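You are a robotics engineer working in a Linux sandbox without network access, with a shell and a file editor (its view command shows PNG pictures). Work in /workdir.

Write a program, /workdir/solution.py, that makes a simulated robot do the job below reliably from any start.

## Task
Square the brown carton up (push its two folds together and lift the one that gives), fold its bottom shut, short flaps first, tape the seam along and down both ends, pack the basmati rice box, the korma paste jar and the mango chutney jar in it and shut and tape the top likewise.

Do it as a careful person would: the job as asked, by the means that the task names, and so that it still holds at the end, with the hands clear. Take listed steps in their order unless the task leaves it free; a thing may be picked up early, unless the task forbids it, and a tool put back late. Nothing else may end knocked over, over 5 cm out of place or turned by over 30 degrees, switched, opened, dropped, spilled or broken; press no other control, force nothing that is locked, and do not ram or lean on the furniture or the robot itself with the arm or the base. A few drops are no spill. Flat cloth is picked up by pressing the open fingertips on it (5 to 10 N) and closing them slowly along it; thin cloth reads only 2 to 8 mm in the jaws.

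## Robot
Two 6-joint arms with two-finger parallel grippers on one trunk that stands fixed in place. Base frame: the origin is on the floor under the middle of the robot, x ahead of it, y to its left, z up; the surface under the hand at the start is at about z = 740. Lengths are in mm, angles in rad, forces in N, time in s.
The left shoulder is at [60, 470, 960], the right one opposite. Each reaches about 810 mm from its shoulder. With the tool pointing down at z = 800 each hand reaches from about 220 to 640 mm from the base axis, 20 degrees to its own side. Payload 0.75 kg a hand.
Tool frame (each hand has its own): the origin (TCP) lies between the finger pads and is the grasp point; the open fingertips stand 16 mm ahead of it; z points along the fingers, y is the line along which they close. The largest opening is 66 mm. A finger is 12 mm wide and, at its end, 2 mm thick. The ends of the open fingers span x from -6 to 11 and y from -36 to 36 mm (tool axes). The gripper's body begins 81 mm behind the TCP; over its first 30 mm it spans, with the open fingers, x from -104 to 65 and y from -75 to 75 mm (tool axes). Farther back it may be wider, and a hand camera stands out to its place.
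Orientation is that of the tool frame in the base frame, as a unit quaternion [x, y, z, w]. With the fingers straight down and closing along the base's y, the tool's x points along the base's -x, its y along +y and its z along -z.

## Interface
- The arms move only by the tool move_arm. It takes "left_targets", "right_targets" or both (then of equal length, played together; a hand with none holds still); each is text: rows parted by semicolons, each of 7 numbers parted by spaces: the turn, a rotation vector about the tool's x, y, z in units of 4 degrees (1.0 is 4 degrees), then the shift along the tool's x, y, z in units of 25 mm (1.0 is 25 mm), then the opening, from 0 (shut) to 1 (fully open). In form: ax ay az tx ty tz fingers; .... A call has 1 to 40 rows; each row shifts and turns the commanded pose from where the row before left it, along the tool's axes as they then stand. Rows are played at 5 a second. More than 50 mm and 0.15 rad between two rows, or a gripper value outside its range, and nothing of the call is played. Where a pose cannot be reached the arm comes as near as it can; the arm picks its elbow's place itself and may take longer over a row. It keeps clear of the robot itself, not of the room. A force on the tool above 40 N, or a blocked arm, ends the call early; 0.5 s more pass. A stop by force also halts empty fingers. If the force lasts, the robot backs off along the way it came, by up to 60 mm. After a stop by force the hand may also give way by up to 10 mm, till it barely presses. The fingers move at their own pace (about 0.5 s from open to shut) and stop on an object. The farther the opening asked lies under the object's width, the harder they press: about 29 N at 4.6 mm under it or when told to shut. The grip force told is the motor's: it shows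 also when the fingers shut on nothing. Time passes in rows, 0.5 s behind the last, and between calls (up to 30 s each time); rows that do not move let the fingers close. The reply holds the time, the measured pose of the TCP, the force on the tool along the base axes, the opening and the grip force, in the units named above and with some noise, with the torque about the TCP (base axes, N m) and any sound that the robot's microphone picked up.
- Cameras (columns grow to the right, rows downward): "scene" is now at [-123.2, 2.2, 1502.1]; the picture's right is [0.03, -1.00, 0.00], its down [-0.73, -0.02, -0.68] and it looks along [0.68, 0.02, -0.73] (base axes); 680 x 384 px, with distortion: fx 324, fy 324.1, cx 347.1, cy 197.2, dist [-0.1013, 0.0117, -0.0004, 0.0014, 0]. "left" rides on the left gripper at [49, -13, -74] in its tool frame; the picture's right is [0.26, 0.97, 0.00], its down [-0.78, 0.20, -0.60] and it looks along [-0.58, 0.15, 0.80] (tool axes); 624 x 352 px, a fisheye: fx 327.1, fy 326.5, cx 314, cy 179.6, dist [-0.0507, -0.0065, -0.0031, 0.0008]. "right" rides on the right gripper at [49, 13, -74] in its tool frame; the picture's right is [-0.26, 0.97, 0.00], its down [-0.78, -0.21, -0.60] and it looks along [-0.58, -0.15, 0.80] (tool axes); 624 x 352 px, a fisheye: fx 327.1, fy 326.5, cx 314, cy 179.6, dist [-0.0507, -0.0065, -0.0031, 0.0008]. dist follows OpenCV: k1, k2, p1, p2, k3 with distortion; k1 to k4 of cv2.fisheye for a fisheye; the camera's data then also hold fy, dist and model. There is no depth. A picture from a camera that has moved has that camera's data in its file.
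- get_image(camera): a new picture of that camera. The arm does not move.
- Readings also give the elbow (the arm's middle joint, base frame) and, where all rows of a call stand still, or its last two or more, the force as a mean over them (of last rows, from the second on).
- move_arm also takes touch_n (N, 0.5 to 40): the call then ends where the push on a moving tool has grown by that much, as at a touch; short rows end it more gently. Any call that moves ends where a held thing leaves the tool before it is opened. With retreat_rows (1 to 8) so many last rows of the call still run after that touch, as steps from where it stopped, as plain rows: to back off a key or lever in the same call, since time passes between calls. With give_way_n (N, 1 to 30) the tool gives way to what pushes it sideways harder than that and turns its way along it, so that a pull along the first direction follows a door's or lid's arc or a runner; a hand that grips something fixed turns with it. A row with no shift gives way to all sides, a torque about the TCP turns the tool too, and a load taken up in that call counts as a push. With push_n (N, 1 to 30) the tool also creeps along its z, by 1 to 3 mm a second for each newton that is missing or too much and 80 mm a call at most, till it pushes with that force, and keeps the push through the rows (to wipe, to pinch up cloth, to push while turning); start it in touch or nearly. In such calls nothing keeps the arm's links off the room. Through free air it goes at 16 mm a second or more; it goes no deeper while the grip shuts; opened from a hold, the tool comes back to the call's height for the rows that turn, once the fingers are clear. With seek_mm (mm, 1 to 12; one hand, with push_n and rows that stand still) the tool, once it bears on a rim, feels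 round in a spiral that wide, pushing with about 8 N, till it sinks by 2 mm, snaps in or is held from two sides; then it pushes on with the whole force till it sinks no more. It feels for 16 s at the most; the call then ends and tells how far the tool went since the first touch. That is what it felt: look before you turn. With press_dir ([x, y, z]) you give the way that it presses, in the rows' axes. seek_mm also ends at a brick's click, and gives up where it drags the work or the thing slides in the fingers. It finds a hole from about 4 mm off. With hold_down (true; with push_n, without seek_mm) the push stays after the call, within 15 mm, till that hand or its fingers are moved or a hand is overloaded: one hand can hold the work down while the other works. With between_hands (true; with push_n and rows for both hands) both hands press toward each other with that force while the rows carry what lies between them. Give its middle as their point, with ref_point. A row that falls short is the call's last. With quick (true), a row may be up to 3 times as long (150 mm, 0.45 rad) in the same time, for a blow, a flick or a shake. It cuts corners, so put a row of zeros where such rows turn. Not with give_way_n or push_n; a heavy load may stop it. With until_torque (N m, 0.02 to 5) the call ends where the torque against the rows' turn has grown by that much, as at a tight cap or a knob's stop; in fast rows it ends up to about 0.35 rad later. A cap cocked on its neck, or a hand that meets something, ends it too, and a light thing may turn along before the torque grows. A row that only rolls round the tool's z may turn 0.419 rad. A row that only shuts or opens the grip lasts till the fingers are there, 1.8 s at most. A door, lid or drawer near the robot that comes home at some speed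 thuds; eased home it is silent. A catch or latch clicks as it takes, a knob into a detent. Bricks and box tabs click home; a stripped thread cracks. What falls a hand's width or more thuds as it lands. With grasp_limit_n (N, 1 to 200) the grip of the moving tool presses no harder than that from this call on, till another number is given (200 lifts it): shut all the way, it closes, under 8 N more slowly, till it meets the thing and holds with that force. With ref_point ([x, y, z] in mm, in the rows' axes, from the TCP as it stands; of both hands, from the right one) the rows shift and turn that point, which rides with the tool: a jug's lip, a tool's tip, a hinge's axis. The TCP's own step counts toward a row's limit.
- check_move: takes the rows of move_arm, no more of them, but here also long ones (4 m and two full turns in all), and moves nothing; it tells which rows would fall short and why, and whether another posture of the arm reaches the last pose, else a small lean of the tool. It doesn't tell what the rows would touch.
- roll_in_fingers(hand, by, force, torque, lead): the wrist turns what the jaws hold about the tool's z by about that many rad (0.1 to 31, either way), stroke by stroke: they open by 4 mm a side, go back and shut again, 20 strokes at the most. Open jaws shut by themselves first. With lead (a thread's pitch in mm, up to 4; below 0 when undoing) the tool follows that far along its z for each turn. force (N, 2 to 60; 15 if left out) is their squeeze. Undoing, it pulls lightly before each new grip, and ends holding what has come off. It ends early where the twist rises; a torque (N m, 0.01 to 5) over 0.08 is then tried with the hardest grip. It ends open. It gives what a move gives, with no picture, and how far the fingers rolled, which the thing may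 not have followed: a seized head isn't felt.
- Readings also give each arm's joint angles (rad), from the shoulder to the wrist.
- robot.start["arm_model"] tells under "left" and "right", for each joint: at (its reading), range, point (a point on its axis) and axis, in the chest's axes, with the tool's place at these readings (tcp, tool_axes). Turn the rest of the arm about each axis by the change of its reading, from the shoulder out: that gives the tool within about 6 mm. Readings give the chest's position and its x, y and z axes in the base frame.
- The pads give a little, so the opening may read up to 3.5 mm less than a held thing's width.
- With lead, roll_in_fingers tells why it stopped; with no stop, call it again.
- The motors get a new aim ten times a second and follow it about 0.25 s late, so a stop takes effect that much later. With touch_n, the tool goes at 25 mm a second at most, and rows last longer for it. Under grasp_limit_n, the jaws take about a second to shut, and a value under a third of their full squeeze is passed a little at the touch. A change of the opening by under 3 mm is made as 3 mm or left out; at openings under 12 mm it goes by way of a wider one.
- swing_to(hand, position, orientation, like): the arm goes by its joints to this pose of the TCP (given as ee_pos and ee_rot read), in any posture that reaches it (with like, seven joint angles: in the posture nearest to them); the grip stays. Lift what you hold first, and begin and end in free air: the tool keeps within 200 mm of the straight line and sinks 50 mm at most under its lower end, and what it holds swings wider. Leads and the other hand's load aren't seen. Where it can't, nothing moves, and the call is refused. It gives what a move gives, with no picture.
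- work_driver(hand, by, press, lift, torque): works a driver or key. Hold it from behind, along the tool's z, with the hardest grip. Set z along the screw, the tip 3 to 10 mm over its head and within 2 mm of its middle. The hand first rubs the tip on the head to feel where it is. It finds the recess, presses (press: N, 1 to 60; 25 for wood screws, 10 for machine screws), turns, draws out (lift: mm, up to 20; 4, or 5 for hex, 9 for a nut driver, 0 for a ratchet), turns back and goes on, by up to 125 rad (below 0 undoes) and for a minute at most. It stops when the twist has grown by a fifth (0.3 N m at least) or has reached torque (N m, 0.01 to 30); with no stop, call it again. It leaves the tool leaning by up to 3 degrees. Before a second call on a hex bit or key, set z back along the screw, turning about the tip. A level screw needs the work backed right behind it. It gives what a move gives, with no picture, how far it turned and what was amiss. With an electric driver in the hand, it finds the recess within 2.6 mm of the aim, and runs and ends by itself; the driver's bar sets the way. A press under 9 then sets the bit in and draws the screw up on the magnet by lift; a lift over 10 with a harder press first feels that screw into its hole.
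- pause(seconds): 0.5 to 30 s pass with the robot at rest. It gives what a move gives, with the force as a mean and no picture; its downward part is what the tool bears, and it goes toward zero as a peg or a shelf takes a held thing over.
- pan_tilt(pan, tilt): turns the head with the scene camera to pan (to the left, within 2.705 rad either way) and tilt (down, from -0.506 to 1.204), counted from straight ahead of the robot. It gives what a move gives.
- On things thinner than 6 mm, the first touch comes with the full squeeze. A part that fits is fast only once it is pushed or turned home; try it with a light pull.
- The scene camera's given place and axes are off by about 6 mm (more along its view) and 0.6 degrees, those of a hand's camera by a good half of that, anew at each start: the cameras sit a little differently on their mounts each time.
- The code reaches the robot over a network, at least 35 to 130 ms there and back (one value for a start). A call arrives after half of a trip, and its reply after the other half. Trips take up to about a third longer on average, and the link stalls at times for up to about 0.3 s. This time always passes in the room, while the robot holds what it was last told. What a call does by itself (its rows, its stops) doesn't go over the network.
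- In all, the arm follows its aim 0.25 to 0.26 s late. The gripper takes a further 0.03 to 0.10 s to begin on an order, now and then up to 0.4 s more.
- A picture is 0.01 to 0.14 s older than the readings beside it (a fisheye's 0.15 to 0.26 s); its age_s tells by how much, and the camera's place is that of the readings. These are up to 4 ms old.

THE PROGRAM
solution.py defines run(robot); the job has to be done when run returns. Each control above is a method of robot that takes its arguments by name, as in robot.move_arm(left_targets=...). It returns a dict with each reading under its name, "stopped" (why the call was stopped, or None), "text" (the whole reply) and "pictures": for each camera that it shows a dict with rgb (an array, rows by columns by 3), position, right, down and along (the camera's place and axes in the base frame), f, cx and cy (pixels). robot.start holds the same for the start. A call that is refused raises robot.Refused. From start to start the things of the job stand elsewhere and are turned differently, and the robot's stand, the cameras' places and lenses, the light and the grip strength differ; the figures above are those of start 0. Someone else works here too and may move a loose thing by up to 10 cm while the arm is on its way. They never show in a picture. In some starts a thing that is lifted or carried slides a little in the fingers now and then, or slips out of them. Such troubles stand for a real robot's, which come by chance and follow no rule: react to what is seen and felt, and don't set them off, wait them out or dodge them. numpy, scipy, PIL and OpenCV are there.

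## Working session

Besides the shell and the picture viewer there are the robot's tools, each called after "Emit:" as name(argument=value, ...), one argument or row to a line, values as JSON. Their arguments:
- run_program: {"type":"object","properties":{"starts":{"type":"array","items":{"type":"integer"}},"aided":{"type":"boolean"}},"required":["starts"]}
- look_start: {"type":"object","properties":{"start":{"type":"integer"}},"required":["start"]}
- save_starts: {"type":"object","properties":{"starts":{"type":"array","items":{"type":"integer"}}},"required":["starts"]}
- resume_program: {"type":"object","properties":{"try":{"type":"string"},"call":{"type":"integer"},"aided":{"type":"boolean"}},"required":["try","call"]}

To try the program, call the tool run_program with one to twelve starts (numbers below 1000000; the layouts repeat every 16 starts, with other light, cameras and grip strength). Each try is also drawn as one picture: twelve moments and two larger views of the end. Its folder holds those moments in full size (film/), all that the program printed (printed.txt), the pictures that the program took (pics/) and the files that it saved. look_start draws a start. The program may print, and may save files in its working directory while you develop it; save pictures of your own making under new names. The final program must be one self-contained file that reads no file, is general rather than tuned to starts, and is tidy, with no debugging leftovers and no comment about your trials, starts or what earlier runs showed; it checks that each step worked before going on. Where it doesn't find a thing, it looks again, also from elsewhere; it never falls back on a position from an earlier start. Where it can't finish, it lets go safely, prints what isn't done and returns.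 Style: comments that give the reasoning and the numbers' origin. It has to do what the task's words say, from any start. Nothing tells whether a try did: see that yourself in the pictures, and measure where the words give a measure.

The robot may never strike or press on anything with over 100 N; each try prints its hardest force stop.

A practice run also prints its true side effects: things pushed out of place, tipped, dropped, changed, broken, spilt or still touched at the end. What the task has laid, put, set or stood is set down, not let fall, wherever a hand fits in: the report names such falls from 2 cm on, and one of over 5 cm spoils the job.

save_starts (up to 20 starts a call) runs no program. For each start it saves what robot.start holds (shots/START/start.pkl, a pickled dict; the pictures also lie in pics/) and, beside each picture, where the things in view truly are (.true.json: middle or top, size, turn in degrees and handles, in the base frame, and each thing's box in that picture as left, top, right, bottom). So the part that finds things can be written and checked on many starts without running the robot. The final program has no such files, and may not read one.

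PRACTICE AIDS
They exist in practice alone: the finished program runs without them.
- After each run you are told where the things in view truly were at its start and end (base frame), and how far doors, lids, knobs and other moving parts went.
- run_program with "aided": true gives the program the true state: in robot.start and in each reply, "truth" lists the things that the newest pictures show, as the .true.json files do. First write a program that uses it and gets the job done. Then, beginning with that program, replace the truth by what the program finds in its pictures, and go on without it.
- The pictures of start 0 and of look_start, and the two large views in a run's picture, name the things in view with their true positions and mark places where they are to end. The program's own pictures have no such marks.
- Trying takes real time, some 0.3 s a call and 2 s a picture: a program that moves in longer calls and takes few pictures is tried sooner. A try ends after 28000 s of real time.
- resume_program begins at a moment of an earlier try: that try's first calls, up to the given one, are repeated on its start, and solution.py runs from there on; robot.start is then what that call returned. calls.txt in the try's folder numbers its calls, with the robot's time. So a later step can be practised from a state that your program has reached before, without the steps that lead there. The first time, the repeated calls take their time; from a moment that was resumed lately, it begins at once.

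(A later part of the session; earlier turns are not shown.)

Emit:
run_program(
  starts=[69,70,71,72,73,74,75,76,77,78,79,80],
  aided=true,
)

```text
start 69: the program ran to its end; ended at 1128 s after 528 calls; force stops 0; side effects: none; picture: runs/148_start69/film.png
truly, at the start (base frame, mm): brown carton middle [477.0, -84.0, 742.0], turned -108.0 degrees; basmati rice box middle [664.0, 201.0, 773.0], turned -175.0 degrees; brown carton inside top [435.0, -70.0, 818.0], turned -108.0 degrees; korma paste jar middle [383.0, 107.0, 773.0], turned -79.0 degrees; mango chutney jar middle [548.0, 132.0, 773.0], turned 138.0 degrees; lid middle [383.0, 107.0, 802.0], turned -79.0 degrees; lid middle [548.0, 132.0, 802.0], turned 138.0 degrees; gold star middle [495.0, 345.0, 777.0], turned -90.0 degrees; wooden bead middle [430.0, 406.0, 752.0], turned 90.0 degrees; brown carton front bottom flap middle [393.0, -57.0, 742.0], turned to 0.0 degrees (shut 90.0, open 0.0); brown carton left bottom flap middle [407.0, -25.0, 748.0], turned to 0.0 degrees (shut 90.0, open 0.0); brown carton back bottom flap middle [347.0, -200.0, 751.0], turned to 0.0 degrees (shut 90.0, open 0.0); red candle middle [582.0, 373.0, 773.0], turned 90.0 degrees; wooden bead middle [492.0, 437.0, 752.0], turned 90.0 degrees; wooden bead middle [430.0, 468.0, 752.0], turned 90.0 degrees; brown carton left wall middle [488.0, -50.0, 748.0], turned to 2.0 degrees (shut 90.0, open 0.0)
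truly, at the end (base frame, mm): brown carton middle [392.0, 10.0, 792.0], turned -33.0 degrees; wooden bead middle [430.0, 468.0, 752.0], turned 90.0 degrees; wooden bead middle [430.0, 406.0, 752.0], turned 90.0 degrees; wooden bead middle [430.0, 530.0, 752.0], turned 90.0 degrees; wooden bead middle [492.0, 437.0, 752.0], turned 90.0 degrees; wooden bead middle [492.0, 499.0, 752.0], turned 90.0 degrees; gold star middle [495.0, 345.0, 777.0], turned -90.0 degrees; red tape gun middle [512.0, -498.0, 769.0], turned 14.0 degrees; white candle middle [582.0, 463.0, 773.0], turned 90.0 degrees; red candle middle [582.0, 508.0, 773.0], turned 90.0 degrees; white candle middle [582.0, 418.0, 773.0], turned 90.0 degrees; red candle middle [582.0, 373.0, 773.0], turned 90.0 degrees; red candle middle [627.0, 463.0, 773.0], turned 90.0 degrees; candle holder middle [605.0, 440.0, 748.0], turned -90.0 degrees; red candle middle [627.0, 508.0, 773.0], turned 90.0 degrees; white candle middle [627.0, 418.0, 773.0], turned 90.0 degrees
truly, parts that move: brown carton front bottom flap turns from 90 (shut) to 0 (open) degrees: 0 at the start, -5.9 to 90.5 on the way, 90 at the end; brown carton left bottom flap turns from 90 (shut) to 0 (open) degrees: 0 at the start, 0 to 149.5 on the way, 89.7 at the end; brown carton back bottom flap turns from 90 (shut) to 0 (open) degrees: 0 at the start, -2.7 to 90.5 on the way, 90 at the end; brown carton left wall turns from 90 (shut) to 0 (open) degrees: 2 at the start, 2 to 135 on the way, 87.4 at the end; brown carton left top flap turns from 90 (shut) to 0 (open) degrees: 0 at the start, -71.9 to 111.1 on the way, 90 at the end; brown carton front top flap turns from 90 (shut) to 0 (open) degrees: 0 at the start, -74.2 to 90.3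 on the way, 90.3 at the end; brown carton back wall turns from 90 (shut) to 0 (open) degrees: 178 at the start, 45 to 178 on the way, 92.6 at the end; brown carton back top flap turns from 90 (shut) to 0 (open) degrees: 0 at the start, -76.4 to 90.4 on the way, 90.2 at the end

start 70: the program ran to its end; ended at 230 s after 161 calls; force stops 0; side effects: none; picture: runs/148_start70/film.png
truly, at the start (base frame, mm): basmati rice box middle [490.0, -28.0, 773.0], turned -100.0 degrees; brown carton inside top [400.0, -205.0, 818.0], turned -90.0 degrees; korma paste jar middle [604.0, 99.0, 773.0], turned 142.0 degrees; mango chutney jar middle [493.0, 167.0, 773.0], turned 62.0 degrees; brown carton left bottom flap middle [360.0, -170.0, 748.0], turned to 0.0 degrees (shut 90.0, open 0.0); brown carton front bottom flap middle [356.0, -205.0, 742.0], turned to 0.0 degrees (shut 90.0, open 0.0); brown carton left wall middle [445.0, -170.0, 748.0], turned to 2.0 degrees (shut 90.0, open 0.0); brown carton back bottom flap middle [356.0, -355.0, 751.0], turned to 0.0 degrees (shut 90.0, open 0.0); brown carton back wall middle [445.0, -355.0, 751.0], turned to 178.0 degrees (shut 90.0, open 0.0); lid middle [493.0, 167.0, 802.0], turned 62.0 degrees; brown carton left top flap middle [530.0, -170.0, 748.0], turned to 0.0 degrees (shut 90.0, open 0.0); brown carton front top flap middle [534.0, -205.0, 742.0], turned to 0.0 degrees (shut 90.0, open 0.0); gold star middle [445.0, 245.0, 777.0], turned -90.0 degrees; brown carton back top flap middle [534.0, -355.0, 751.0], turned to 0.0 degrees (shut 90.0, open 0.0); wooden bead middle [380.0, 306.0, 752.0], turned 90.0 degrees; lid middle [604.0, 99.0, 802.0], turned 142.0 degrees
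truly, at the end (base frame, mm): brown carton middle [445.0, -205.0, 742.0], turned -90.0 degrees; basmati rice box middle [327.0, 248.0, 773.0], turned -43.0 degrees; brown carton inside top [400.0, -205.0, 818.0], turned -90.0 degrees; korma paste jar middle [617.0, 91.0, 773.0], turned 145.0 degrees; mango chutney jar middle [493.0, 167.0, 773.0], turned 62.0 degrees; lid middle [617.0, 91.0, 802.0], turned 145.0 degrees; lid middle [493.0, 167.0, 802.0], turned 62.0 degrees; white candle middle [577.0, 273.0, 773.0], turned 90.0 degrees; red candle middle [532.0, 273.0, 773.0], turned 90.0 degrees; gold star middle [445.0, 245.0, 777.0], turned -90.0 degrees; white candle middle [577.0, 318.0, 773.0], turned 90.0 degrees; white candle middle [532.0, 318.0, 773.0], turned 90.0 degrees; candle holder middle [555.0, 340.0, 748.0], turned -90.0 degrees; red candle middle [577.0, 363.0, 773.0], turned 90.0 degrees; white candle middle [532.0, 363.0, 773.0], turned 90.0 degrees; wooden bead middle [442.0, 337.0, 752.0], turned 90.0 degrees
truly, parts that move: brown carton left bottom flap turns from 90 (shut) to 0 (open) degrees: 0 at the start, 0 to 0 on the way, 0 at the end; brown carton front bottom flap turns from 90 (shut) to 0 (open) degrees: 0 at the start, 0 to 0 on the way, 0 at the end; brown carton left wall turns from 90 (shut) to 0 (open) degrees: 2 at the start, 2 to 2 on the way, 2 at the end; brown carton back bottom flap turns from 90 (shut) to 0 (open) degrees: 0 at the start, 0 to 0 on the way, 0 at the end; brown carton back wall turns from 90 (shut) to 0 (open) degrees: 178 at the start, 178 to 178 on the way, 178 at the end; brown carton left top flap turns from 90 (shut) to 0 (open) degrees: 0 at the start, 0 to 0 on the way, 0 at the end; brown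 carton front top flap turns from 90 (shut) to 0 (open) degrees: 0 at the start, 0 to 0 on the way, 0 at the end; brown carton back top flap turns from 90 (shut) to 0 (open) degrees: 0 at the start, 0 to 0 on the way, 0 at the end

start 71: the program ran to its end; ended at 1036 s after 494 calls; force stops 0; side effects: none; picture: runs/148_start71/film.png
truly, at the start (base frame, mm): brown carton middle [395.0, -205.0, 742.0], turned -90.0 degrees; basmati rice box middle [560.0, 41.0, 773.0], turned 42.0 degrees; brown carton inside top [350.0, -205.0, 818.0], turned -90.0 degrees; korma paste jar middle [353.0, 42.0, 773.0], turned 1.0 degrees; mango chutney jar middle [447.0, 156.0, 773.0], turned -149.0 degrees; lid middle [353.0, 42.0, 802.0], turned 1.0 degrees; lid middle [447.0, 156.0, 802.0], turned -149.0 degrees; brown carton left bottom flap middle [310.0, -170.0, 748.0], turned to 0.0 degrees (shut 90.0, open 0.0); brown carton front bottom flap middle [306.0, -205.0, 742.0], turned to 0.0 degrees (shut 90.0, open 0.0); brown carton left wall middle [395.0, -170.0, 748.0], turned to 2.0 degrees (shut 90.0, open 0.0); gold star middle [395.0, 245.0, 777.0], turned -90.0 degrees; brown carton left top flap middle [480.0, -170.0, 748.0], turned to 0.0 degrees (shut 90.0, open 0.0); brown carton back bottom flap middle [306.0, -355.0, 751.0], turned to 0.0 degrees (shut 90.0, open 0.0); brown carton front top flap middle [484.0, -205.0, 742.0], turned to 0.0 degrees (shut 90.0, open 0.0); wooden bead middle [330.0, 306.0, 752.0], turned 90.0 degrees; brown carton back wall middle [395.0, -355.0, 751.0], turned to 178.0 degrees (shut 90.0, open 0.0)
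truly, at the end (base frame, mm): brown carton middle [392.0, 25.0, 792.0], turned -33.0 degrees; wooden bead middle [330.0, 430.0, 752.0], turned 90.0 degrees; wooden bead middle [330.0, 368.0, 752.0], turned 90.0 degrees; wooden bead middle [392.0, 399.0, 752.0], turned 90.0 degrees; wooden bead middle [392.0, 337.0, 752.0], turned 90.0 degrees; red candle middle [482.0, 408.0, 773.0], turned 90.0 degrees; wooden bead middle [330.0, 306.0, 752.0], turned 90.0 degrees; red tree stand middle [435.0, 610.0, 855.0], turned -90.0 degrees; red tape gun middle [414.0, -627.0, 769.0], turned 19.0 degrees; white candle middle [482.0, 363.0, 773.0], turned 90.0 degrees; red candle middle [527.0, 408.0, 773.0], turned 90.0 degrees; white candle middle [482.0, 318.0, 773.0], turned 90.0 degrees; gold star middle [395.0, 244.0, 777.0], turned -90.0 degrees; red candle middle [527.0, 363.0, 773.0], turned 90.0 degrees; red candle middle [482.0, 273.0, 773.0], turned 90.0 degrees; candle holder middle [505.0, 340.0, 748.0], turned -90.0 degrees
truly, parts that move: brown carton left bottom flap turns from 90 (shut) to 0 (open) degrees: 0 at the start, 0 to 149.9 on the way, 89.9 at the end; brown carton front bottom flap turns from 90 (shut) to 0 (open) degrees: 0 at the start, -2.6 to 90.5 on the way, 90 at the end; brown carton left wall turns from 90 (shut) to 0 (open) degrees: 2 at the start, 2 to 135 on the way, 89.1 at the end; brown carton left top flap turns from 90 (shut) to 0 (open) degrees: 0 at the start, -70.9 to 110.4 on the way, 90 at the end; brown carton back bottom flap turns from 90 (shut) to 0 (open) degrees: 0 at the start, -3 to 90.5 on the way, 90 at the end; brown carton front top flap turns from 90 (shut) to 0 (open) degrees: 0 at the start, -75.1 to 90.4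 on the way, 90.3 at the end; brown carton back wall turns from 90 (shut) to 0 (open) degrees: 178 at the start, 45 to 178 on the way, 90.9 at the end; brown carton back top flap turns from 90 (shut) to 0 (open) degrees: 0 at the start, -76 to 90.6 on the way, 90.2 at the end

start 72: the program ran to its end; ended at 1088 s after 517 calls; force stops 0; side effects: none; picture: runs/148_start72/film.png
truly, at the start (base frame, mm): basmati rice box middle [599.0, 126.0, 773.0], turned 9.0 degrees; brown carton inside top [396.0, -111.0, 818.0], turned -117.0 degrees; korma paste jar middle [477.0, 81.0, 773.0], turned 10.0 degrees; mango chutney jar middle [314.0, 87.0, 773.0], turned -32.0 degrees; lid middle [314.0, 87.0, 802.0], turned -32.0 degrees; brown carton front bottom flap middle [357.0, -90.0, 742.0], turned to 0.0 degrees (shut 90.0, open 0.0); lid middle [477.0, 81.0, 802.0], turned 10.0 degrees; brown carton left bottom flap middle [376.0, -61.0, 748.0], turned to 0.0 degrees (shut 90.0, open 0.0); brown carton back bottom flap middle [288.0, -224.0, 751.0], turned to 0.0 degrees (shut 90.0, open 0.0); brown carton left wall middle [452.0, -100.0, 748.0], turned to 2.0 degrees (shut 90.0, open 0.0); brown carton back wall middle [367.0, -264.0, 751.0], turned to 178.0 degrees (shut 90.0, open 0.0); gold star middle [445.0, 295.0, 777.0], turned -90.0 degrees; brown carton left top flap middle [527.0, -139.0, 748.0], turned to 0.0 degrees (shut 90.0, open 0.0); brown carton front top flap middle [515.0, -172.0, 742.0], turned to 0.0 degrees (shut 90.0, open 0.0); brown carton back top flap middle [446.0, -305.0, 751.0], turned to 0.0 degrees (shut 90.0, open 0.0); wooden bead middle [380.0, 356.0, 752.0], turned 90.0 degrees
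truly, at the end (base frame, mm): brown carton middle [388.0, 19.0, 792.0], turned -32.0 degrees; wooden bead middle [380.0, 480.0, 752.0], turned 90.0 degrees; wooden bead middle [380.0, 418.0, 752.0], turned 90.0 degrees; wooden bead middle [380.0, 356.0, 752.0], turned 90.0 degrees; wooden bead middle [442.0, 449.0, 752.0], turned 90.0 degrees; red tape gun middle [442.0, -496.0, 769.0], turned 16.0 degrees; wooden bead middle [442.0, 387.0, 752.0], turned 90.0 degrees; gold star middle [445.0, 295.0, 777.0], turned -90.0 degrees; red candle middle [532.0, 458.0, 773.0], turned 90.0 degrees; white candle middle [532.0, 413.0, 773.0], turned 90.0 degrees; white candle middle [532.0, 368.0, 773.0], turned 90.0 degrees; red candle middle [532.0, 323.0, 773.0], turned 90.0 degrees; red candle middle [577.0, 458.0, 773.0], turned 90.0 degrees; red tree stand middle [485.0, 660.0, 855.0], turned -90.0 degrees; red candle middle [577.0, 413.0, 773.0], turned 90.0 degrees; candle holder middle [555.0, 390.0, 748.0], turned -90.0 degrees
truly, parts that move: brown carton front bottom flap turns from 90 (shut) to 0 (open) degrees: 0 at the start, -3.1 to 90.3 on the way, 90 at the end; brown carton left bottom flap turns from 90 (shut) to 0 (open) degrees: 0 at the start, -0.1 to 149.7 on the way, 89.7 at the end; brown carton back bottom flap turns from 90 (shut) to 0 (open) degrees: 0 at the start, -2.8 to 90.3 on the way, 90 at the end; brown carton left wall turns from 90 (shut) to 0 (open) degrees: 2 at the start, 2 to 135 on the way, 87.4 at the end; brown carton back wall turns from 90 (shut) to 0 (open) degrees: 178 at the start, 45 to 178 on the way, 92.6 at the end; brown carton left top flap turns from 90 (shut) to 0 (open) degrees: 0 at the start, -72.7 to 107.9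 on the way, 90 at the end; brown carton front top flap turns from 90 (shut) to 0 (open) degrees: 0 at the start, -77.1 to 90.3 on the way, 90.3 at the end; brown carton back top flap turns from 90 (shut) to 0 (open) degrees: 0 at the start, -76.6 to 90.4 on the way, 90.2 at the end

start 73: the program ran to its end; ended at 1207 s after 554 calls; force stops 1, the hardest at 40 N; side effects: none; picture: runs/148_start73/film.png
truly, at the start (base frame, mm): basmati rice box middle [588.0, 188.0, 773.0], turned -128.0 degrees; brown carton inside top [424.0, -82.0, 818.0], turned -109.0 degrees; korma paste jar middle [471.0, 200.0, 773.0], turned 116.0 degrees; mango chutney jar middle [387.0, 139.0, 773.0], turned -82.0 degrees; lid middle [387.0, 139.0, 802.0], turned -82.0 degrees; lid middle [471.0, 200.0, 802.0], turned 116.0 degrees; brown carton back bottom flap middle [333.0, -209.0, 751.0], turned to 0.0 degrees (shut 90.0, open 0.0); brown carton front bottom flap middle [382.0, -67.0, 742.0], turned to 0.0 degrees (shut 90.0, open 0.0); brown carton left bottom flap middle [398.0, -35.0, 748.0], turned to 0.0 degrees (shut 90.0, open 0.0); brown carton back wall middle [417.0, -238.0, 751.0], turned to 178.0 degrees (shut 90.0, open 0.0); brown carton left wall middle [478.0, -63.0, 748.0], turned to 2.0 degrees (shut 90.0, open 0.0); brown carton back top flap middle [501.0, -267.0, 751.0], turned to 0.0 degrees (shut 90.0, open 0.0); gold star middle [445.0, 395.0, 777.0], turned -90.0 degrees; brown carton front top flap middle [550.0, -126.0, 742.0], turned to 0.0 degrees (shut 90.0, open 0.0); brown carton left top flap middle [558.0, -91.0, 748.0], turned to 0.0 degrees (shut 90.0, open 0.0); wooden bead middle [380.0, 456.0, 752.0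], turned 90.0 degrees
truly, at the end (base frame, mm): brown carton middle [392.0, 13.0, 792.0], turned -30.0 degrees; wooden bead middle [380.0, 456.0, 752.0], turned 90.0 degrees; wooden bead middle [380.0, 518.0, 752.0], turned 90.0 degrees; gold star middle [445.0, 395.0, 777.0], turned -90.0 degrees; wooden bead middle [380.0, 580.0, 752.0], turned 90.0 degrees; wooden bead middle [442.0, 487.0, 752.0], turned 90.0 degrees; red tape gun middle [455.0, -449.0, 769.0], turned 16.0 degrees; wooden bead middle [442.0, 549.0, 752.0], turned 90.0 degrees; white candle middle [532.0, 468.0, 773.0], turned 90.0 degrees; white candle middle [532.0, 513.0, 773.0], turned 90.0 degrees; red candle middle [532.0, 423.0, 773.0], turned 90.0 degrees; red candle middle [532.0, 558.0, 773.0], turned 90.0 degrees; white candle middle [577.0, 468.0, 773.0], turned 90.0 degrees; red candle middle [577.0, 513.0, 773.0], turned 90.0 degrees; white candle middle [577.0, 423.0, 773.0], turned 90.0 degrees; candle holder middle [555.0, 490.0, 748.0], turned -90.0 degrees
truly, parts that move: brown carton back bottom flap turns from 90 (shut) to 0 (open) degrees: 0 at the start, -4.1 to 90.4 on the way, 90 at the end; brown carton front bottom flap turns from 90 (shut) to 0 (open) degrees: 0 at the start, -3.4 to 90.4 on the way, 90 at the end; brown carton left bottom flap turns from 90 (shut) to 0 (open) degrees: 0 at the start, 0 to 150.5 on the way, 89.7 at the end; brown carton back wall turns from 90 (shut) to 0 (open) degrees: 178 at the start, 45 to 178 on the way, 89.8 at the end; brown carton left wall turns from 90 (shut) to 0 (open) degrees: 2 at the start, 2 to 135 on the way, 90.2 at the end; brown carton back top flap turns from 90 (shut) to 0 (open) degrees: 0 at the start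, -80.5 to 91.2 on the way, 90.2 at the end; brown carton front top flap turns from 90 (shut) to 0 (open) degrees: 0 at the start, -72.3 to 90.3 on the way, 90.3 at the end; brown carton left top flap turns from 90 (shut) to 0 (open) degrees: 0 at the start, -70.5 to 109.8 on the way, 90 at the end

start 74: the program ran to its end; ended at 1125 s after 510 calls; force stops 0; side effects: none; picture: runs/148_start74/film.png
truly, at the start (base frame, mm): brown carton middle [445.0, -55.0, 742.0], turned -90.0 degrees; basmati rice box middle [572.0, 280.0, 773.0], turned 40.0 degrees; brown carton inside top [400.0, -55.0, 818.0], turned -90.0 degrees; korma paste jar middle [610.0, 165.0, 773.0], turned 123.0 degrees; mango chutney jar middle [447.0, 241.0, 773.0], turned -113.0 degrees; lid middle [447.0, 241.0, 802.0], turned -113.0 degrees; brown carton front bottom flap middle [356.0, -55.0, 742.0], turned to 0.0 degrees (shut 90.0, open 0.0); brown carton left bottom flap middle [360.0, -20.0, 748.0], turned to 0.0 degrees (shut 90.0, open 0.0); gold star middle [445.0, 395.0, 777.0], turned -90.0 degrees; brown carton left wall middle [445.0, -20.0, 748.0], turned to 2.0 degrees (shut 90.0, open 0.0); brown carton back bottom flap middle [356.0, -205.0, 751.0], turned to 0.0 degrees (shut 90.0, open 0.0); brown carton back wall middle [445.0, -205.0, 751.0], turned to 178.0 degrees (shut 90.0, open 0.0); red candle middle [532.0, 423.0, 773.0], turned 90.0 degrees; wooden bead middle [380.0, 456.0, 752.0], turned 90.0 degrees; brown carton left top flap middle [530.0, -20.0, 748.0], turned to 0.0 degrees (shut 90.0, open 0.0); brown carton front top flap middle [534.0, -55.0, 742.0], turned to 0.0 degrees (shut 90.0, open 0.0)
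truly, at the end (base frame, mm): brown carton middle [391.0, 15.0, 792.0], turned -31.0 degrees; wooden bead middle [380.0, 456.0, 752.0], turned 90.0 degrees; wooden bead middle [380.0, 518.0, 752.0], turned 90.0 degrees; gold star middle [445.0, 395.0, 777.0], turned -90.0 degrees; wooden bead middle [380.0, 580.0, 752.0], turned 90.0 degrees; wooden bead middle [442.0, 487.0, 752.0], turned 90.0 degrees; red tape gun middle [459.0, -467.0, 769.0], turned 11.0 degrees; wooden bead middle [442.0, 549.0, 752.0], turned 90.0 degrees; white candle middle [532.0, 468.0, 773.0], turned 90.0 degrees; white candle middle [532.0, 513.0, 773.0], turned 90.0 degrees; red candle middle [532.0, 423.0, 773.0], turned 90.0 degrees; red candle middle [532.0, 558.0, 773.0], turned 90.0 degrees; white candle middle [577.0, 468.0, 773.0], turned 90.0 degrees; red candle middle [577.0, 513.0, 773.0], turned 90.0 degrees; white candle middle [577.0, 423.0, 773.0], turned 90.0 degrees; candle holder middle [555.0, 490.0, 748.0], turned -90.0 degrees
truly, parts that move: brown carton front bottom flap turns from 90 (shut) to 0 (open) degrees: 0 at the start, -4 to 90.5 on the way, 90 at the end; brown carton left bottom flap turns from 90 (shut) to 0 (open) degrees: 0 at the start, -0.4 to 149.3 on the way, 89.7 at the end; brown carton left wall turns from 90 (shut) to 0 (open) degrees: 2 at the start, 2 to 135 on the way, 87.7 at the end; brown carton back bottom flap turns from 90 (shut) to 0 (open) degrees: 0 at the start, -4.1 to 90.5 on the way, 90 at the end; brown carton back wall turns from 90 (shut) to 0 (open) degrees: 178 at the start, 45 to 178 on the way, 92.3 at the end; brown carton left top flap turns from 90 (shut) to 0 (open) degrees: 0 at the start, -73.4 to 109.5 on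 the way, 90 at the end; brown carton front top flap turns from 90 (shut) to 0 (open) degrees: 0 at the start, -68 to 90.3 on the way, 90.3 at the end; brown carton back top flap turns from 90 (shut) to 0 (open) degrees: 0 at the start, -78.5 to 90.4 on the way, 90.2 at the end

start 75: the program ran to its end; ended at 1066 s after 483 calls; force stops 0; side effects: none; picture: runs/148_start75/film.png
truly, at the start (base frame, mm): brown carton middle [362.0, -162.0, 742.0], turned -69.0 degrees; basmati rice box middle [507.0, 96.0, 773.0], turned 36.0 degrees; brown carton inside top [320.0, -178.0, 818.0], turned -69.0 degrees; korma paste jar middle [386.0, 29.0, 773.0], turned -58.0 degrees; mango chutney jar middle [531.0, 242.0, 773.0], turned -148.0 degrees; lid middle [386.0, 29.0, 802.0], turned -58.0 degrees; lid middle [531.0, 242.0, 802.0], turned -148.0 degrees; brown carton left wall middle [349.0, -129.0, 748.0], turned to 2.0 degrees (shut 90.0, open 0.0); brown carton left bottom flap middle [270.0, -159.0, 748.0], turned to 0.0 degrees (shut 90.0, open 0.0); gold star middle [445.0, 295.0, 777.0], turned -90.0 degrees; brown carton front bottom flap middle [279.0, -194.0, 742.0], turned to 0.0 degrees (shut 90.0, open 0.0); brown carton left top flap middle [429.0, -99.0, 748.0], turned to 0.0 degrees (shut 90.0, open 0.0); brown carton front top flap middle [445.0, -130.0, 742.0], turned to 0.0 degrees (shut 90.0, open 0.0); red candle middle [532.0, 323.0, 773.0], turned 90.0 degrees; brown carton back wall middle [415.0, -302.0, 751.0], turned to 178.0 degrees (shut 90.0, open 0.0); wooden bead middle [380.0, 356.0, 752.0], turned 90.0 degrees
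truly, at the end (base frame, mm): brown carton middle [393.0, 18.0, 792.0], turned -30.0 degrees; wooden bead middle [380.0, 480.0, 752.0], turned 90.0 degrees; wooden bead middle [380.0, 418.0, 752.0], turned 90.0 degrees; wooden bead middle [380.0, 356.0, 752.0], turned 90.0 degrees; wooden bead middle [442.0, 449.0, 752.0], turned 90.0 degrees; wooden bead middle [442.0, 387.0, 752.0], turned 90.0 degrees; red tape gun middle [496.0, -542.0, 769.0], turned -6.0 degrees; gold star middle [445.0, 295.0, 777.0], turned -90.0 degrees; red candle middle [532.0, 458.0, 773.0], turned 90.0 degrees; white candle middle [532.0, 413.0, 773.0], turned 90.0 degrees; white candle middle [532.0, 368.0, 773.0], turned 90.0 degrees; red tree stand middle [485.0, 660.0, 855.0], turned -90.0 degrees; red candle middle [532.0, 323.0, 773.0], turned 90.0 degrees; red candle middle [577.0, 458.0, 773.0], turned 90.0 degrees; red candle middle [577.0, 413.0, 773.0], turned 90.0 degrees; candle holder middle [555.0, 390.0, 748.0], turned -90.0 degrees
truly, parts that move: brown carton left wall turns from 90 (shut) to 0 (open) degrees: 2 at the start, 2 to 135 on the way, 87.5 at the end; brown carton left bottom flap turns from 90 (shut) to 0 (open) degrees: 0 at the start, 0 to 149.4 on the way, 89.7 at the end; brown carton front bottom flap turns from 90 (shut) to 0 (open) degrees: 0 at the start, -5.5 to 90.3 on the way, 90 at the end; brown carton left top flap turns from 90 (shut) to 0 (open) degrees: 0 at the start, -71.9 to 109.3 on the way, 90 at the end; brown carton front top flap turns from 90 (shut) to 0 (open) degrees: 0 at the start, -73.2 to 90.3 on the way, 90.3 at the end; brown carton back wall turns from 90 (shut) to 0 (open) degrees: 178 at the start, 45 to 178 on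 the way, 92.5 at the end; brown carton back bottom flap turns from 90 (shut) to 0 (open) degrees: 0 at the start, -2.6 to 90.3 on the way, 90 at the end; brown carton back top flap turns from 90 (shut) to 0 (open) degrees: 0 at the start, -81 to 90.4 on the way, 90.2 at the end

start 76: the program ran to its end; ended at 1240 s after 568 calls; force stops 3, the hardest at 40 N; side effects: none; picture: runs/148_start76/film.png
truly, at the start (base frame, mm): brown carton middle [445.0, -205.0, 742.0], turned -90.0 degrees; basmati rice box middle [308.0, 101.0, 773.0], turned 82.0 degrees; brown carton inside top [400.0, -205.0, 818.0], turned -90.0 degrees; korma paste jar middle [505.0, 160.0, 773.0], turned 32.0 degrees; mango chutney jar middle [455.0, 0.0, 773.0], turned -84.0 degrees; lid middle [455.0, 0.0, 802.0], turned -84.0 degrees; lid middle [505.0, 160.0, 802.0], turned 32.0 degrees; brown carton left bottom flap middle [360.0, -170.0, 748.0], turned to 0.0 degrees (shut 90.0, open 0.0); brown carton front bottom flap middle [356.0, -205.0, 742.0], turned to 0.0 degrees (shut 90.0, open 0.0); gold star middle [445.0, 245.0, 777.0], turned -90.0 degrees; brown carton left wall middle [445.0, -170.0, 748.0], turned to 2.0 degrees (shut 90.0, open 0.0); brown carton back bottom flap middle [356.0, -355.0, 751.0], turned to 0.0 degrees (shut 90.0, open 0.0); wooden bead middle [380.0, 306.0, 752.0], turned 90.0 degrees; brown carton back wall middle [445.0, -355.0, 751.0], turned to 178.0 degrees (shut 90.0, open 0.0); brown carton left top flap middle [530.0, -170.0, 748.0], turned to 0.0 degrees (shut 90.0, open 0.0); brown carton front top flap middle [534.0, -205.0, 742.0], turned to 0.0 degrees (shut 90.0, open 0.0)
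truly, at the end (base frame, mm): brown carton middle [397.0, 14.0, 792.0], turned -33.0 degrees; wooden bead middle [380.0, 430.0, 752.0], turned 90.0 degrees; wooden bead middle [380.0, 368.0, 752.0], turned 90.0 degrees; wooden bead middle [442.0, 399.0, 752.0], turned 90.0 degrees; wooden bead middle [380.0, 306.0, 752.0], turned 90.0 degrees; wooden bead middle [442.0, 337.0, 752.0], turned 90.0 degrees; red tape gun middle [537.0, -535.0, 769.0], turned 102.0 degrees; red candle middle [532.0, 408.0, 773.0], turned 90.0 degrees; red tree stand middle [485.0, 610.0, 855.0], turned -90.0 degrees; white candle middle [532.0, 363.0, 773.0], turned 90.0 degrees; gold star middle [445.0, 245.0, 777.0], turned -90.0 degrees; white candle middle [532.0, 318.0, 773.0], turned 90.0 degrees; red candle middle [577.0, 408.0, 773.0], turned 90.0 degrees; red candle middle [577.0, 363.0, 773.0], turned 90.0 degrees; red candle middle [532.0, 273.0, 773.0], turned 90.0 degrees; candle holder middle [555.0, 340.0, 748.0], turned -90.0 degrees
truly, parts that move: brown carton left bottom flap turns from 90 (shut) to 0 (open) degrees: 0 at the start, -0.6 to 149.5 on the way, 89.9 at the end; brown carton front bottom flap turns from 90 (shut) to 0 (open) degrees: 0 at the start, -4.2 to 90.3 on the way, 90 at the end; brown carton left wall turns from 90 (shut) to 0 (open) degrees: 2 at the start, 2 to 135 on the way, 87.4 at the end; brown carton back bottom flap turns from 90 (shut) to 0 (open) degrees: 0 at the start, -2.9 to 90.3 on the way, 90 at the end; brown carton back wall turns from 90 (shut) to 0 (open) degrees: 178 at the start, 45 to 178 on the way, 92.6 at the end; brown carton left top flap turns from 90 (shut) to 0 (open) degrees: 0 at the start, -76.2 to 109.3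 on the way, 90 at the end; brown carton front top flap turns from 90 (shut) to 0 (open) degrees: 0 at the start, -58.5 to 90.3 on the way, 90.3 at the end; brown carton back top flap turns from 90 (shut) to 0 (open) degrees: 0 at the start, -81.9 to 90.4 on the way, 90.2 at the end

start 77: the program ran to its end; ended at 513 s after 254 calls; force stops 2, the hardest at 40 N; side effects: kit carton right bottom is still touched; kit carton left bottom is still touched; kit carton front bottom is still touched; picture: runs/148_start77/film.png
truly, at the start (base frame, mm): brown carton middle [445.0, -55.0, 742.0], turned -90.0 degrees; basmati rice box middle [524.0, 259.0, 773.0], turned -13.0 degrees; brown carton inside top [400.0, -55.0, 818.0], turned -90.0 degrees; korma paste jar middle [334.0, 209.0, 773.0], turned 10.0 degrees; mango chutney jar middle [411.0, 149.0, 773.0], turned 101.0 degrees; brown carton left bottom flap middle [360.0, -20.0, 748.0], turned to 0.0 degrees (shut 90.0, open 0.0); brown carton front bottom flap middle [356.0, -55.0, 742.0], turned to 0.0 degrees (shut 90.0, open 0.0); brown carton left wall middle [445.0, -20.0, 748.0], turned to 2.0 degrees (shut 90.0, open 0.0); lid middle [334.0, 209.0, 802.0], turned 10.0 degrees; lid middle [411.0, 149.0, 802.0], turned 101.0 degrees; gold star middle [445.0, 395.0, 777.0], turned -90.0 degrees; brown carton back bottom flap middle [356.0, -205.0, 751.0], turned to 0.0 degrees (shut 90.0, open 0.0); brown carton back wall middle [445.0, -205.0, 751.0], turned to 178.0 degrees (shut 90.0, open 0.0); red candle middle [532.0, 423.0, 773.0], turned 90.0 degrees; brown carton left top flap middle [530.0, -20.0, 748.0], turned to 0.0 degrees (shut 90.0, open 0.0); brown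 carton front top flap middle [534.0, -55.0, 742.0], turned to 0.0 degrees (shut 90.0, open 0.0)
truly, at the end (base frame, mm): brown carton middle [264.0, -75.0, 866.0], turned -40.0 degrees; basmati rice box middle [524.0, 259.0, 773.0], turned -13.0 degrees; brown carton inside top [313.0, -16.0, 911.0], turned -40.0 degrees; korma paste jar middle [334.0, 209.0, 773.0], turned 10.0 degrees; mango chutney jar middle [418.0, 309.0, 773.0], turned 116.0 degrees; brown carton right bottom flap middle [390.0, -78.0, 946.0], turned to 30.8 degrees (shut 90.0, open 0.0); brown carton front bottom flap middle [262.0, -78.0, 955.0], turned to -5.4 degrees (shut 90.0, open 0.0); brown carton left bottom flap middle [242.0, 41.0, 948.0], turned to 23.3 degrees (shut 90.0, open 0.0); brown carton back bottom flap middle [372.0, 36.0, 955.0], turned to -1.4 degrees (shut 90.0, open 0.0); brown carton right wall middle [404.0, -91.0, 866.0], turned to 85.1 degrees (shut 90.0, open 0.0); brown carton back wall middle [371.0, 35.0, 866.0], turned to 94.9 degrees (shut 90.0, open 0.0); brown carton left wall middle [231.0, 51.0, 866.0], turned to 85.1 degrees (shut 90.0, open 0.0); brown carton front top flap middle [265.0, -73.0, 778.0], turned to 3.0 degrees (shut 90.0, open 0.0); brown carton back top flap middle [372.0, 36.0, 778.0], turned to -1.1 degrees (shut 90.0, open 0.0); brown carton left top flap middle [231.0, 52.0, 782.0], turned to -0.4 degrees (shut 90.0, open 0.0); brown carton right top flap middle [404.0, -92.0, 782.0], turned to -0.2 degrees (shut 90.0, open 0.0)
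truly, parts that move: brown carton left bottom flap turns from 90 (shut) to 0 (open) degrees: 0 at the start, -0.6 to 72.9 on the way, 23.3 at the end; brown carton front bottom flap turns from 90 (shut) to 0 (open) degrees: 0 at the start, -11.4 to 0.1 on the way, -5.4 at the end; brown carton left wall turns from 90 (shut) to 0 (open) degrees: 2 at the start, 2 to 135 on the way, 85.1 at the end; brown carton back bottom flap turns from 90 (shut) to 0 (open) degrees: 0 at the start, -5.5 to 0 on the way, -1.4 at the end; brown carton back wall turns from 90 (shut) to 0 (open) degrees: 178 at the start, 45 to 178 on the way, 94.9 at the end; brown carton left top flap turns from 90 (shut) to 0 (open) degrees: 0 at the start, -0.4 to 0 on the way, -0.4 at the end; brown carton front top flap turns from 90 (shut) to 0 (open) degrees: 0 at the start, -1.9 to 5.7 on the way, 3 at the end; brown carton back top flap turns from 90 (shut) to 0 (open) degrees: 0 at the start, -4.8 to 3.1 on the way, -1.1 at the end

start 78: the program ran to its end; ended at 1072 s after 486 calls; force stops 0; side effects: none; picture: runs/148_start78/film.png
truly, at the start (base frame, mm): brown carton middle [445.0, -105.0, 742.0], turned -90.0 degrees; basmati rice box middle [484.0, 146.0, 773.0], turned 132.0 degrees; brown carton inside top [400.0, -105.0, 818.0], turned -90.0 degrees; korma paste jar middle [313.0, 103.0, 773.0], turned 172.0 degrees; mango chutney jar middle [619.0, 138.0, 773.0], turned -79.0 degrees; brown carton front bottom flap middle [356.0, -105.0, 742.0], turned to 0.0 degrees (shut 90.0, open 0.0); brown carton left bottom flap middle [360.0, -70.0, 748.0], turned to 0.0 degrees (shut 90.0, open 0.0); brown carton left wall middle [445.0, -70.0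, 748.0], turned to 2.0 degrees (shut 90.0, open 0.0); brown carton back bottom flap middle [356.0, -255.0, 751.0], turned to 0.0 degrees (shut 90.0, open 0.0); brown carton back wall middle [445.0, -255.0, 751.0], turned to 178.0 degrees (shut 90.0, open 0.0); lid middle [313.0, 103.0, 802.0], turned 172.0 degrees; brown carton front top flap middle [534.0, -105.0, 742.0], turned to 0.0 degrees (shut 90.0, open 0.0); brown carton left top flap middle [530.0, -70.0, 748.0], turned to 0.0 degrees (shut 90.0, open 0.0); brown carton back top flap middle [534.0, -255.0, 751.0], turned to 0.0 degrees (shut 90.0, open 0.0); gold star middle [445.0, 345.0, 777.0], turned -90.0 degrees; carton leaflet middle [732.0, -180.0, 873.0], turned -90.0 degrees
truly, at the end (base frame, mm): brown carton middle [392.0, 17.0, 792.0], turned -30.0 degrees; wooden bead middle [380.0, 468.0, 752.0], turned 90.0 degrees; wooden bead middle [380.0, 530.0, 752.0], turned 90.0 degrees; wooden bead middle [380.0, 406.0, 752.0], turned 90.0 degrees; wooden bead middle [442.0, 499.0, 752.0], turned 90.0 degrees; wooden bead middle [442.0, 437.0, 752.0], turned 90.0 degrees; red tape gun middle [463.0, -519.0, 769.0], turned 11.0 degrees; gold star middle [445.0, 345.0, 777.0], turned -90.0 degrees; white candle middle [532.0, 463.0, 773.0], turned 90.0 degrees; red candle middle [532.0, 508.0, 773.0], turned 90.0 degrees; white candle middle [532.0, 418.0, 773.0], turned 90.0 degrees; red candle middle [532.0, 373.0, 773.0], turned 90.0 degrees; red candle middle [577.0, 463.0, 773.0], turned 90.0 degrees; red candle middle [577.0, 508.0, 773.0], turned 90.0 degrees; white candle middle [577.0, 418.0, 773.0], turned 90.0 degrees; candle holder middle [555.0, 440.0, 748.0], turned -90.0 degrees
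truly, parts that move: brown carton front bottom flap turns from 90 (shut) to 0 (open) degrees: 0 at the start, -5.3 to 90.4 on the way, 90 at the end; brown carton left bottom flap turns from 90 (shut) to 0 (open) degrees: 0 at the start, 0 to 149.4 on the way, 89.7 at the end; brown carton left wall turns from 90 (shut) to 0 (open) degrees: 2 at the start, 2 to 135 on the way, 87.9 at the end; brown carton back bottom flap turns from 90 (shut) to 0 (open) degrees: 0 at the start, -2.8 to 90.4 on the way, 90 at the end; brown carton back wall turns from 90 (shut) to 0 (open) degrees: 178 at the start, 45 to 178 on the way, 92.1 at the end; brown carton front top flap turns from 90 (shut) to 0 (open) degrees: 0 at the start, -75.7 to 90.3 on the way, 90.3 at the end; brown carton left top flap turns from 90 (shut) to 0 (open) degrees: 0 at the start, -69.9 to 109.3 on the way, 90 at the end; brown carton back top flap turns from 90 (shut) to 0 (open) degrees: 0 at the start, -77.9 to 90.4 on the way, 90.2 at the end

start 79: the program ran to its end; ended at 1230 s after 623 calls; force stops 0; side effects: none; picture: runs/148_start79/film.png
truly, at the start (base frame, mm): brown carton middle [437.0, -145.0, 742.0], turned -89.0 degrees; basmati rice box middle [556.0, 176.0, 773.0], turned -138.0 degrees; brown carton inside top [392.0, -146.0, 818.0], turned -89.0 degrees; korma paste jar middle [387.0, 24.0, 773.0], turned 79.0 degrees; mango chutney jar middle [299.0, 35.0, 773.0], turned 11.0 degrees; lid middle [299.0, 35.0, 802.0], turned 11.0 degrees; lid middle [387.0, 24.0, 802.0], turned 79.0 degrees; brown carton left bottom flap middle [352.0, -111.0, 748.0], turned to 0.0 degrees (shut 90.0, open 0.0); gold star middle [445.0, 245.0, 777.0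], turned -90.0 degrees; brown carton front bottom flap middle [348.0, -146.0, 742.0], turned to 0.0 degrees (shut 90.0, open 0.0); brown carton left wall middle [436.0, -110.0, 748.0], turned to 2.0 degrees (shut 90.0, open 0.0); brown carton back bottom flap middle [350.0, -296.0, 751.0], turned to 0.0 degrees (shut 90.0, open 0.0); wooden bead middle [380.0, 306.0, 752.0], turned 90.0 degrees; brown carton back wall middle [439.0, -295.0, 751.0], turned to 178.0 degrees (shut 90.0, open 0.0); red candle middle [532.0, 273.0, 773.0], turned 90.0 degrees; wooden bead middle [442.0, 337.0, 752.0], turned 90.0 degrees
truly, at the end (base frame, mm): brown carton middle [387.0, 9.0, 792.0], turned -31.0 degrees; wooden bead middle [380.0, 430.0, 752.0], turned 90.0 degrees; wooden bead middle [380.0, 368.0, 752.0], turned 90.0 degrees; wooden bead middle [442.0, 399.0, 752.0], turned 90.0 degrees; wooden bead middle [380.0, 306.0, 752.0], turned 90.0 degrees; wooden bead middle [442.0, 337.0, 752.0], turned 90.0 degrees; red candle middle [532.0, 408.0, 773.0], turned 90.0 degrees; red tree stand middle [485.0, 610.0, 855.0], turned -90.0 degrees; white candle middle [532.0, 363.0, 773.0], turned 90.0 degrees; gold star middle [445.0, 245.0, 777.0], turned -90.0 degrees; white candle middle [532.0, 318.0, 773.0], turned 90.0 degrees; red candle middle [577.0, 408.0, 773.0], turned 90.0 degrees; red candle middle [577.0, 363.0, 773.0], turned 90.0 degrees; red candle middle [532.0, 273.0, 773.0], turned 90.0 degrees; red tape gun middle [552.0, -601.0, 769.0], turned 15.0 degrees; candle holder middle [555.0, 340.0, 748.0], turned -90.0 degrees
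truly, parts that move: brown carton left bottom flap turns from 90 (shut) to 0 (open) degrees: 0 at the start, -0.5 to 149.6 on the way, 89.8 at the end; brown carton front bottom flap turns from 90 (shut) to 0 (open) degrees: 0 at the start, -2.8 to 90.5 on the way, 90 at the end; brown carton left wall turns from 90 (shut) to 0 (open) degrees: 2 at the start, 2 to 135 on the way, 87.5 at the end; brown carton back bottom flap turns from 90 (shut) to 0 (open) degrees: 0 at the start, -2.8 to 90.5 on the way, 90 at the end; brown carton back wall turns from 90 (shut) to 0 (open) degrees: 178 at the start, 45 to 178 on the way, 92.5 at the end; brown carton left top flap turns from 90 (shut) to 0 (open) degrees: 0 at the start, -71.5 to 109 on the way, 90 at the end; brown carton front top flap turns from 90 (shut) to 0 (open) degrees: 0 at the start, -77.6 to 90.3 on the way, 90.3 at the end; brown carton back top flap turns from 90 (shut) to 0 (open) degrees: 0 at the start, -76.3 to 90.4 on the way, 90.2 at the end

start 80: the program ran to its end; ended at 1069 s after 513 calls; force stops 0; side effects: none; picture: runs/148_start80/film.png
truly, at the start (base frame, mm): brown carton middle [404.0, -145.0, 742.0], turned -99.0 degrees; basmati rice box middle [599.0, 146.0, 773.0], turned 169.0 degrees; brown carton inside top [360.0, -138.0, 818.0], turned -99.0 degrees; korma paste jar middle [384.0, 104.0, 773.0], turned -155.0 degrees; mango chutney jar middle [480.0, 38.0, 773.0], turned 110.0 degrees; lid middle [384.0, 104.0, 802.0], turned -155.0 degrees; lid middle [480.0, 38.0, 802.0], turned 110.0 degrees; gold star middle [445.0, 295.0, 777.0], turned -90.0 degrees; brown carton left bottom flap middle [326.0, -97.0, 748.0], turned to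 0.0 degrees (shut 90.0, open 0.0); brown carton front bottom flap middle [317.0, -131.0, 742.0], turned to 0.0 degrees (shut 90.0, open 0.0); brown carton left wall middle [410.0, -111.0, 748.0], turned to 2.0 degrees (shut 90.0, open 0.0); red candle middle [532.0, 323.0, 773.0], turned 90.0 degrees; wooden bead middle [380.0, 356.0, 752.0], turned 90.0 degrees; brown carton back bottom flap middle [293.0, -279.0, 751.0], turned to 0.0 degrees (shut 90.0, open 0.0); brown carton back wall middle [380.0, -293.0, 751.0], turned to 178.0 degrees (shut 90.0, open 0.0); brown carton left top flap middle [494.0, -125.0, 748.0], turned to 0.0 degrees (shut 90.0, open 0.0)
truly, at the end (base frame, mm): brown carton middle [384.0, 13.0, 792.0], turned -31.0 degrees; wooden bead middle [380.0, 480.0, 752.0], turned 90.0 degrees; wooden bead middle [380.0, 418.0, 752.0], turned 90.0 degrees; wooden bead middle [380.0, 356.0, 752.0], turned 90.0 degrees; wooden bead middle [442.0, 449.0, 752.0], turned 90.0 degrees; red tape gun middle [444.0, -522.0, 769.0], turned 1.0 degrees; wooden bead middle [442.0, 387.0, 752.0], turned 90.0 degrees; gold star middle [445.0, 295.0, 777.0], turned -90.0 degrees; red candle middle [532.0, 458.0, 773.0], turned 90.0 degrees; white candle middle [532.0, 413.0, 773.0], turned 90.0 degrees; white candle middle [532.0, 368.0, 773.0], turned 90.0 degrees; red tree stand middle [485.0, 660.0, 855.0], turned -90.0 degrees; red candle middle [532.0, 323.0, 773.0], turned 90.0 degrees; red candle middle [577.0, 458.0, 773.0], turned 90.0 degrees; red candle middle [577.0, 413.0, 773.0], turned 90.0 degrees; candle holder middle [555.0, 390.0, 748.0], turned -90.0 degrees
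truly, parts that move: brown carton left bottom flap turns from 90 (shut) to 0 (open) degrees: 0 at the start, 0 to 150 on the way, 89.7 at the end; brown carton front bottom flap turns from 90 (shut) to 0 (open) degrees: 0 at the start, -3.2 to 90.3 on the way, 90 at the end; brown carton left wall turns from 90 (shut) to 0 (open) degrees: 2 at the start, 2 to 135 on the way, 87.4 at the end; brown carton back bottom flap turns from 90 (shut) to 0 (open) degrees: 0 at the start, -2.7 to 90.3 on the way, 90 at the end; brown carton back wall turns from 90 (shut) to 0 (open) degrees: 178 at the start, 45 to 178 on the way, 92.6 at the end; brown carton left top flap turns from 90 (shut) to 0 (open) degrees: 0 at the start, -72.8 to 109.9 on the way, 90 at the end; brown carton back top flap turns from 90 (shut) to 0 (open) degrees: 0 at the start, -76.7 to 90.4 on the way, 90.2 at the end; brown carton front top flap turns from 90 (shut) to 0 (open) degrees: 0 at the start, -76.9 to 90.3 on the way, 90.3 at the end
```

```bash
cd /workdir && ./st
```

```text
## 148_start69 1:calibrate 2:room 3:room 4:room 5:fetch 6:fetch 7:fetch 8:open_up 9:stand_up 10:short 11:long 12:tape 13:g 14:ok 15:tip_over 16:set_upright 17:splay 18:pack 19:pack 20:pack 21:top 22:tape 23:g 24:ok done 
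   [4] carton EYE-OFF [-3.  14.2] 0.2
## 148_start70 1:calibrate 2:room 3:room 4:right_good 5:right_good 6:right_good 7:right_good 8:right_good 9:right_good 
!! [76] row 4 (left hand): the held thing left the tool :: put:1385 < make_room:1506
!! [90] the left hand cannot reach [647.  68. 914.] :: within_reach:195 < at:1441 < tip_up:1444 < right_good:1423
!! [104] the left hand cannot reach [647.  67. 914.] :: within_reach:195 < at:1441 < tip_up:1444 < right_good:1423
!! [118] the left hand cannot reach [647.  68. 914.] :: within_reach:195 < at:1441 < tip_up:1444 < right_good:1423
!! [132] the left hand cannot reach [647.  67. 914.] :: within_reach:195 < at:1441 < tip_up:1444 < right_good:1423
!! [146] the left hand cannot reach [647.  68. 914.] :: within_reach:195 < at:1441 < tip_up:1444 < right_good:1423
!! END [160] GiveUp('patience') :: count:2292
## 148_start71 1:calibrate 2:room 3:room 4:room 5:fetch 6:fetch 7:open_up 8:stand_up 9:short 10:long 11:tape 12:g 13:ok 14:tip_over 15:set_upright 16:splay 17:pack 18:pack 19:pack 20:top 21:tape 22:g 23:ok done 
   [4] carton EYE-OFF [14.3 -0.2] 0.2
## 148_start72 1:calibrate 2:room 3:room 4:room 5:fetch 6:fetch 7:fetch 8:open_up 9:stand_up 10:short 11:long 12:tape 13:g 14:ok 15:tip_over 16:set_upright 17:splay 18:pack 19:pack 20:pack 21:top 22:tape 23:g 24:ok done 
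## 148_start73 1:calibrate 2:room 3:room 4:fetch 5:room 6:fetch 7:fetch 8:open_up 9:stand_up 10:short 11:short 12:long 13:tape 14:g 15:ok 16:tip_over 17:set_upright 18:splay 19:pack 20:right_good 21:pack 22:pack 23:pack 24:top 25:tape 26:g 27:ok done 
!! [203] row 12 (right hand):  40 N :: fold_short_bottom:1806
!! [362] the rice box is not under the hand :: good_under_hand:1115 < pick:1362 < pack:1517
## 148_start74 1:calibrate 2:room 3:fetch 4:open_up 5:fetch 6:open_up 7:open_up 8:stand_up 9:short 10:long 11:tape 12:g 13:ok 14:tip_over 15:set_upright 16:splay 17:pack 18:pack 19:pack 20:top 21:tape 22:g 23:ok done 
   [94] carton_by_hands EYE-OFF [-11.   0.] 1.8
   [135] carton_by_hands EYE-OFF [-8.6  0.8] 1.0
## 148_start75 1:calibrate 2:room 3:room 4:fetch 5:open_up 6:stand_up 7:short 8:long 9:tape 10:g 11:ok 12:tip_over 13:set_upright 14:splay 15:pack 16:pack 17:pack 18:top 19:tape 20:g 21:ok done 
## 148_start76 1:calibrate 2:room 3:room 4:fetch 5:open_up 6:stand_up 7:short 8:short 9:short 10:short 11:long 12:tape 13:g 14:ok 15:tip_over 16:set_upright 17:splay 18:pack 19:pack 20:pack 21:top 22:tape 23:g 24:g 25:g 
   [143] carton_by_hands EYE-OFF [-8.2 16.2] 3.1
!! [158] row 13 (left hand):  40 N :: fold_short_bottom:1809
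!! [186] row 13 (left hand):  40 N :: fold_short_bottom:1809
!! [213] row 12 (right hand):  40 N :: fold_short_bottom:1806
    >>[546] heard: thud
!! [546] row 35 (right hand): the held thing left the tool :: play:290 < swing:333 < put_gun_back:1903 < tape:2067
!! [553] a pose is out of reach :: swing:326 < take_gun:1882 < tidy_gun:1918
!! [560] a pose is out of reach :: swing:326 < take_gun:1882 < tidy_gun:1918
!! END [567] GiveUp('patience') :: count:2292
## 148_start77 1:calibrate 2:room 3:fetch 4:open_up 5:stand_up 6:short 7:short 8:short 9:short 10:short 11:short 12:short 
!! [136] row 12 (right hand): the arm was blocked (hand on something outside) :: fold_short_bottom:1806
   [152] carton EYE-OFF [-17.6   0.3] 0.7
   [156] carton_by_hands EYE-OFF [  8.1 -12.7] 7.8
!! [156] the carton has been moved :: confirm:1246 < take_by_the_ends:2096 < slide_home:2113 < fold_short_bottom:1769
   [162] carton EYE-OFF [-18.2   0.5] 0.5
!! [166] the carton has been moved :: confirm:1246 < take_by_the_ends:2096 < slide_home:2113 < fold_short_bottom:1769
!! [176] the carton has been moved :: confirm:1246 < take_by_the_ends:2096 < slide_home:2113 < fold_short_bottom:1769
!! [197] the carton has been moved :: confirm:1246 < take_by_the_ends:2096 < slide_home:2113 < fold_short_bottom:1769
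!! [224] row 3 (right hand):  40 N :: fold_short_bottom:1809
!! END [253] GiveUp('patience') :: count:2292
## 148_start78 1:calibrate 2:room 3:room 4:room 5:fetch 6:open_up 7:stand_up 8:short 9:long 10:tape 11:g 12:ok 13:tip_over 14:set_upright 15:splay 16:pack 17:pack 18:pack 19:top 20:tape 21:g 22:ok done 
## 148_start79 1:calibrate 2:room 3:right_good 4:right_good 5:room 6:room 7:room 8:fetch 9:fetch 10:open_up 11:stand_up 12:short 13:long 14:tape 15:g 16:ok 17:tip_over 18:set_upright 19:splay 20:pack 21:right_good 22:pack 23:pack 24:pack 25:top 26:tape 27:g 28:g 29:tape 30:g 31:ok done 
!! [50] row 8 (left hand): the held thing left the tool :: put:1385 < make_room:1506
!! [377] the rice box is not under the hand :: good_under_hand:1115 < pick:1362 < pack:1517
!! [518] row 14 (right hand): the held thing left the tool :: shift:307 < take_gun:1899 < tape:2053
## 148_start80 1:calibrate 2:room 3:room 4:room 5:fetch 6:fetch 7:open_up 8:stand_up 9:short 10:long 11:tape 12:g 13:ok 14:tip_over 15:set_upright 16:splay 17:pack 18:pack 19:pack 20:top 21:tape 22:g 23:ok done 
   [297] carton_by_hands EYE-OFF [-14.6   4.2] 1.1
```

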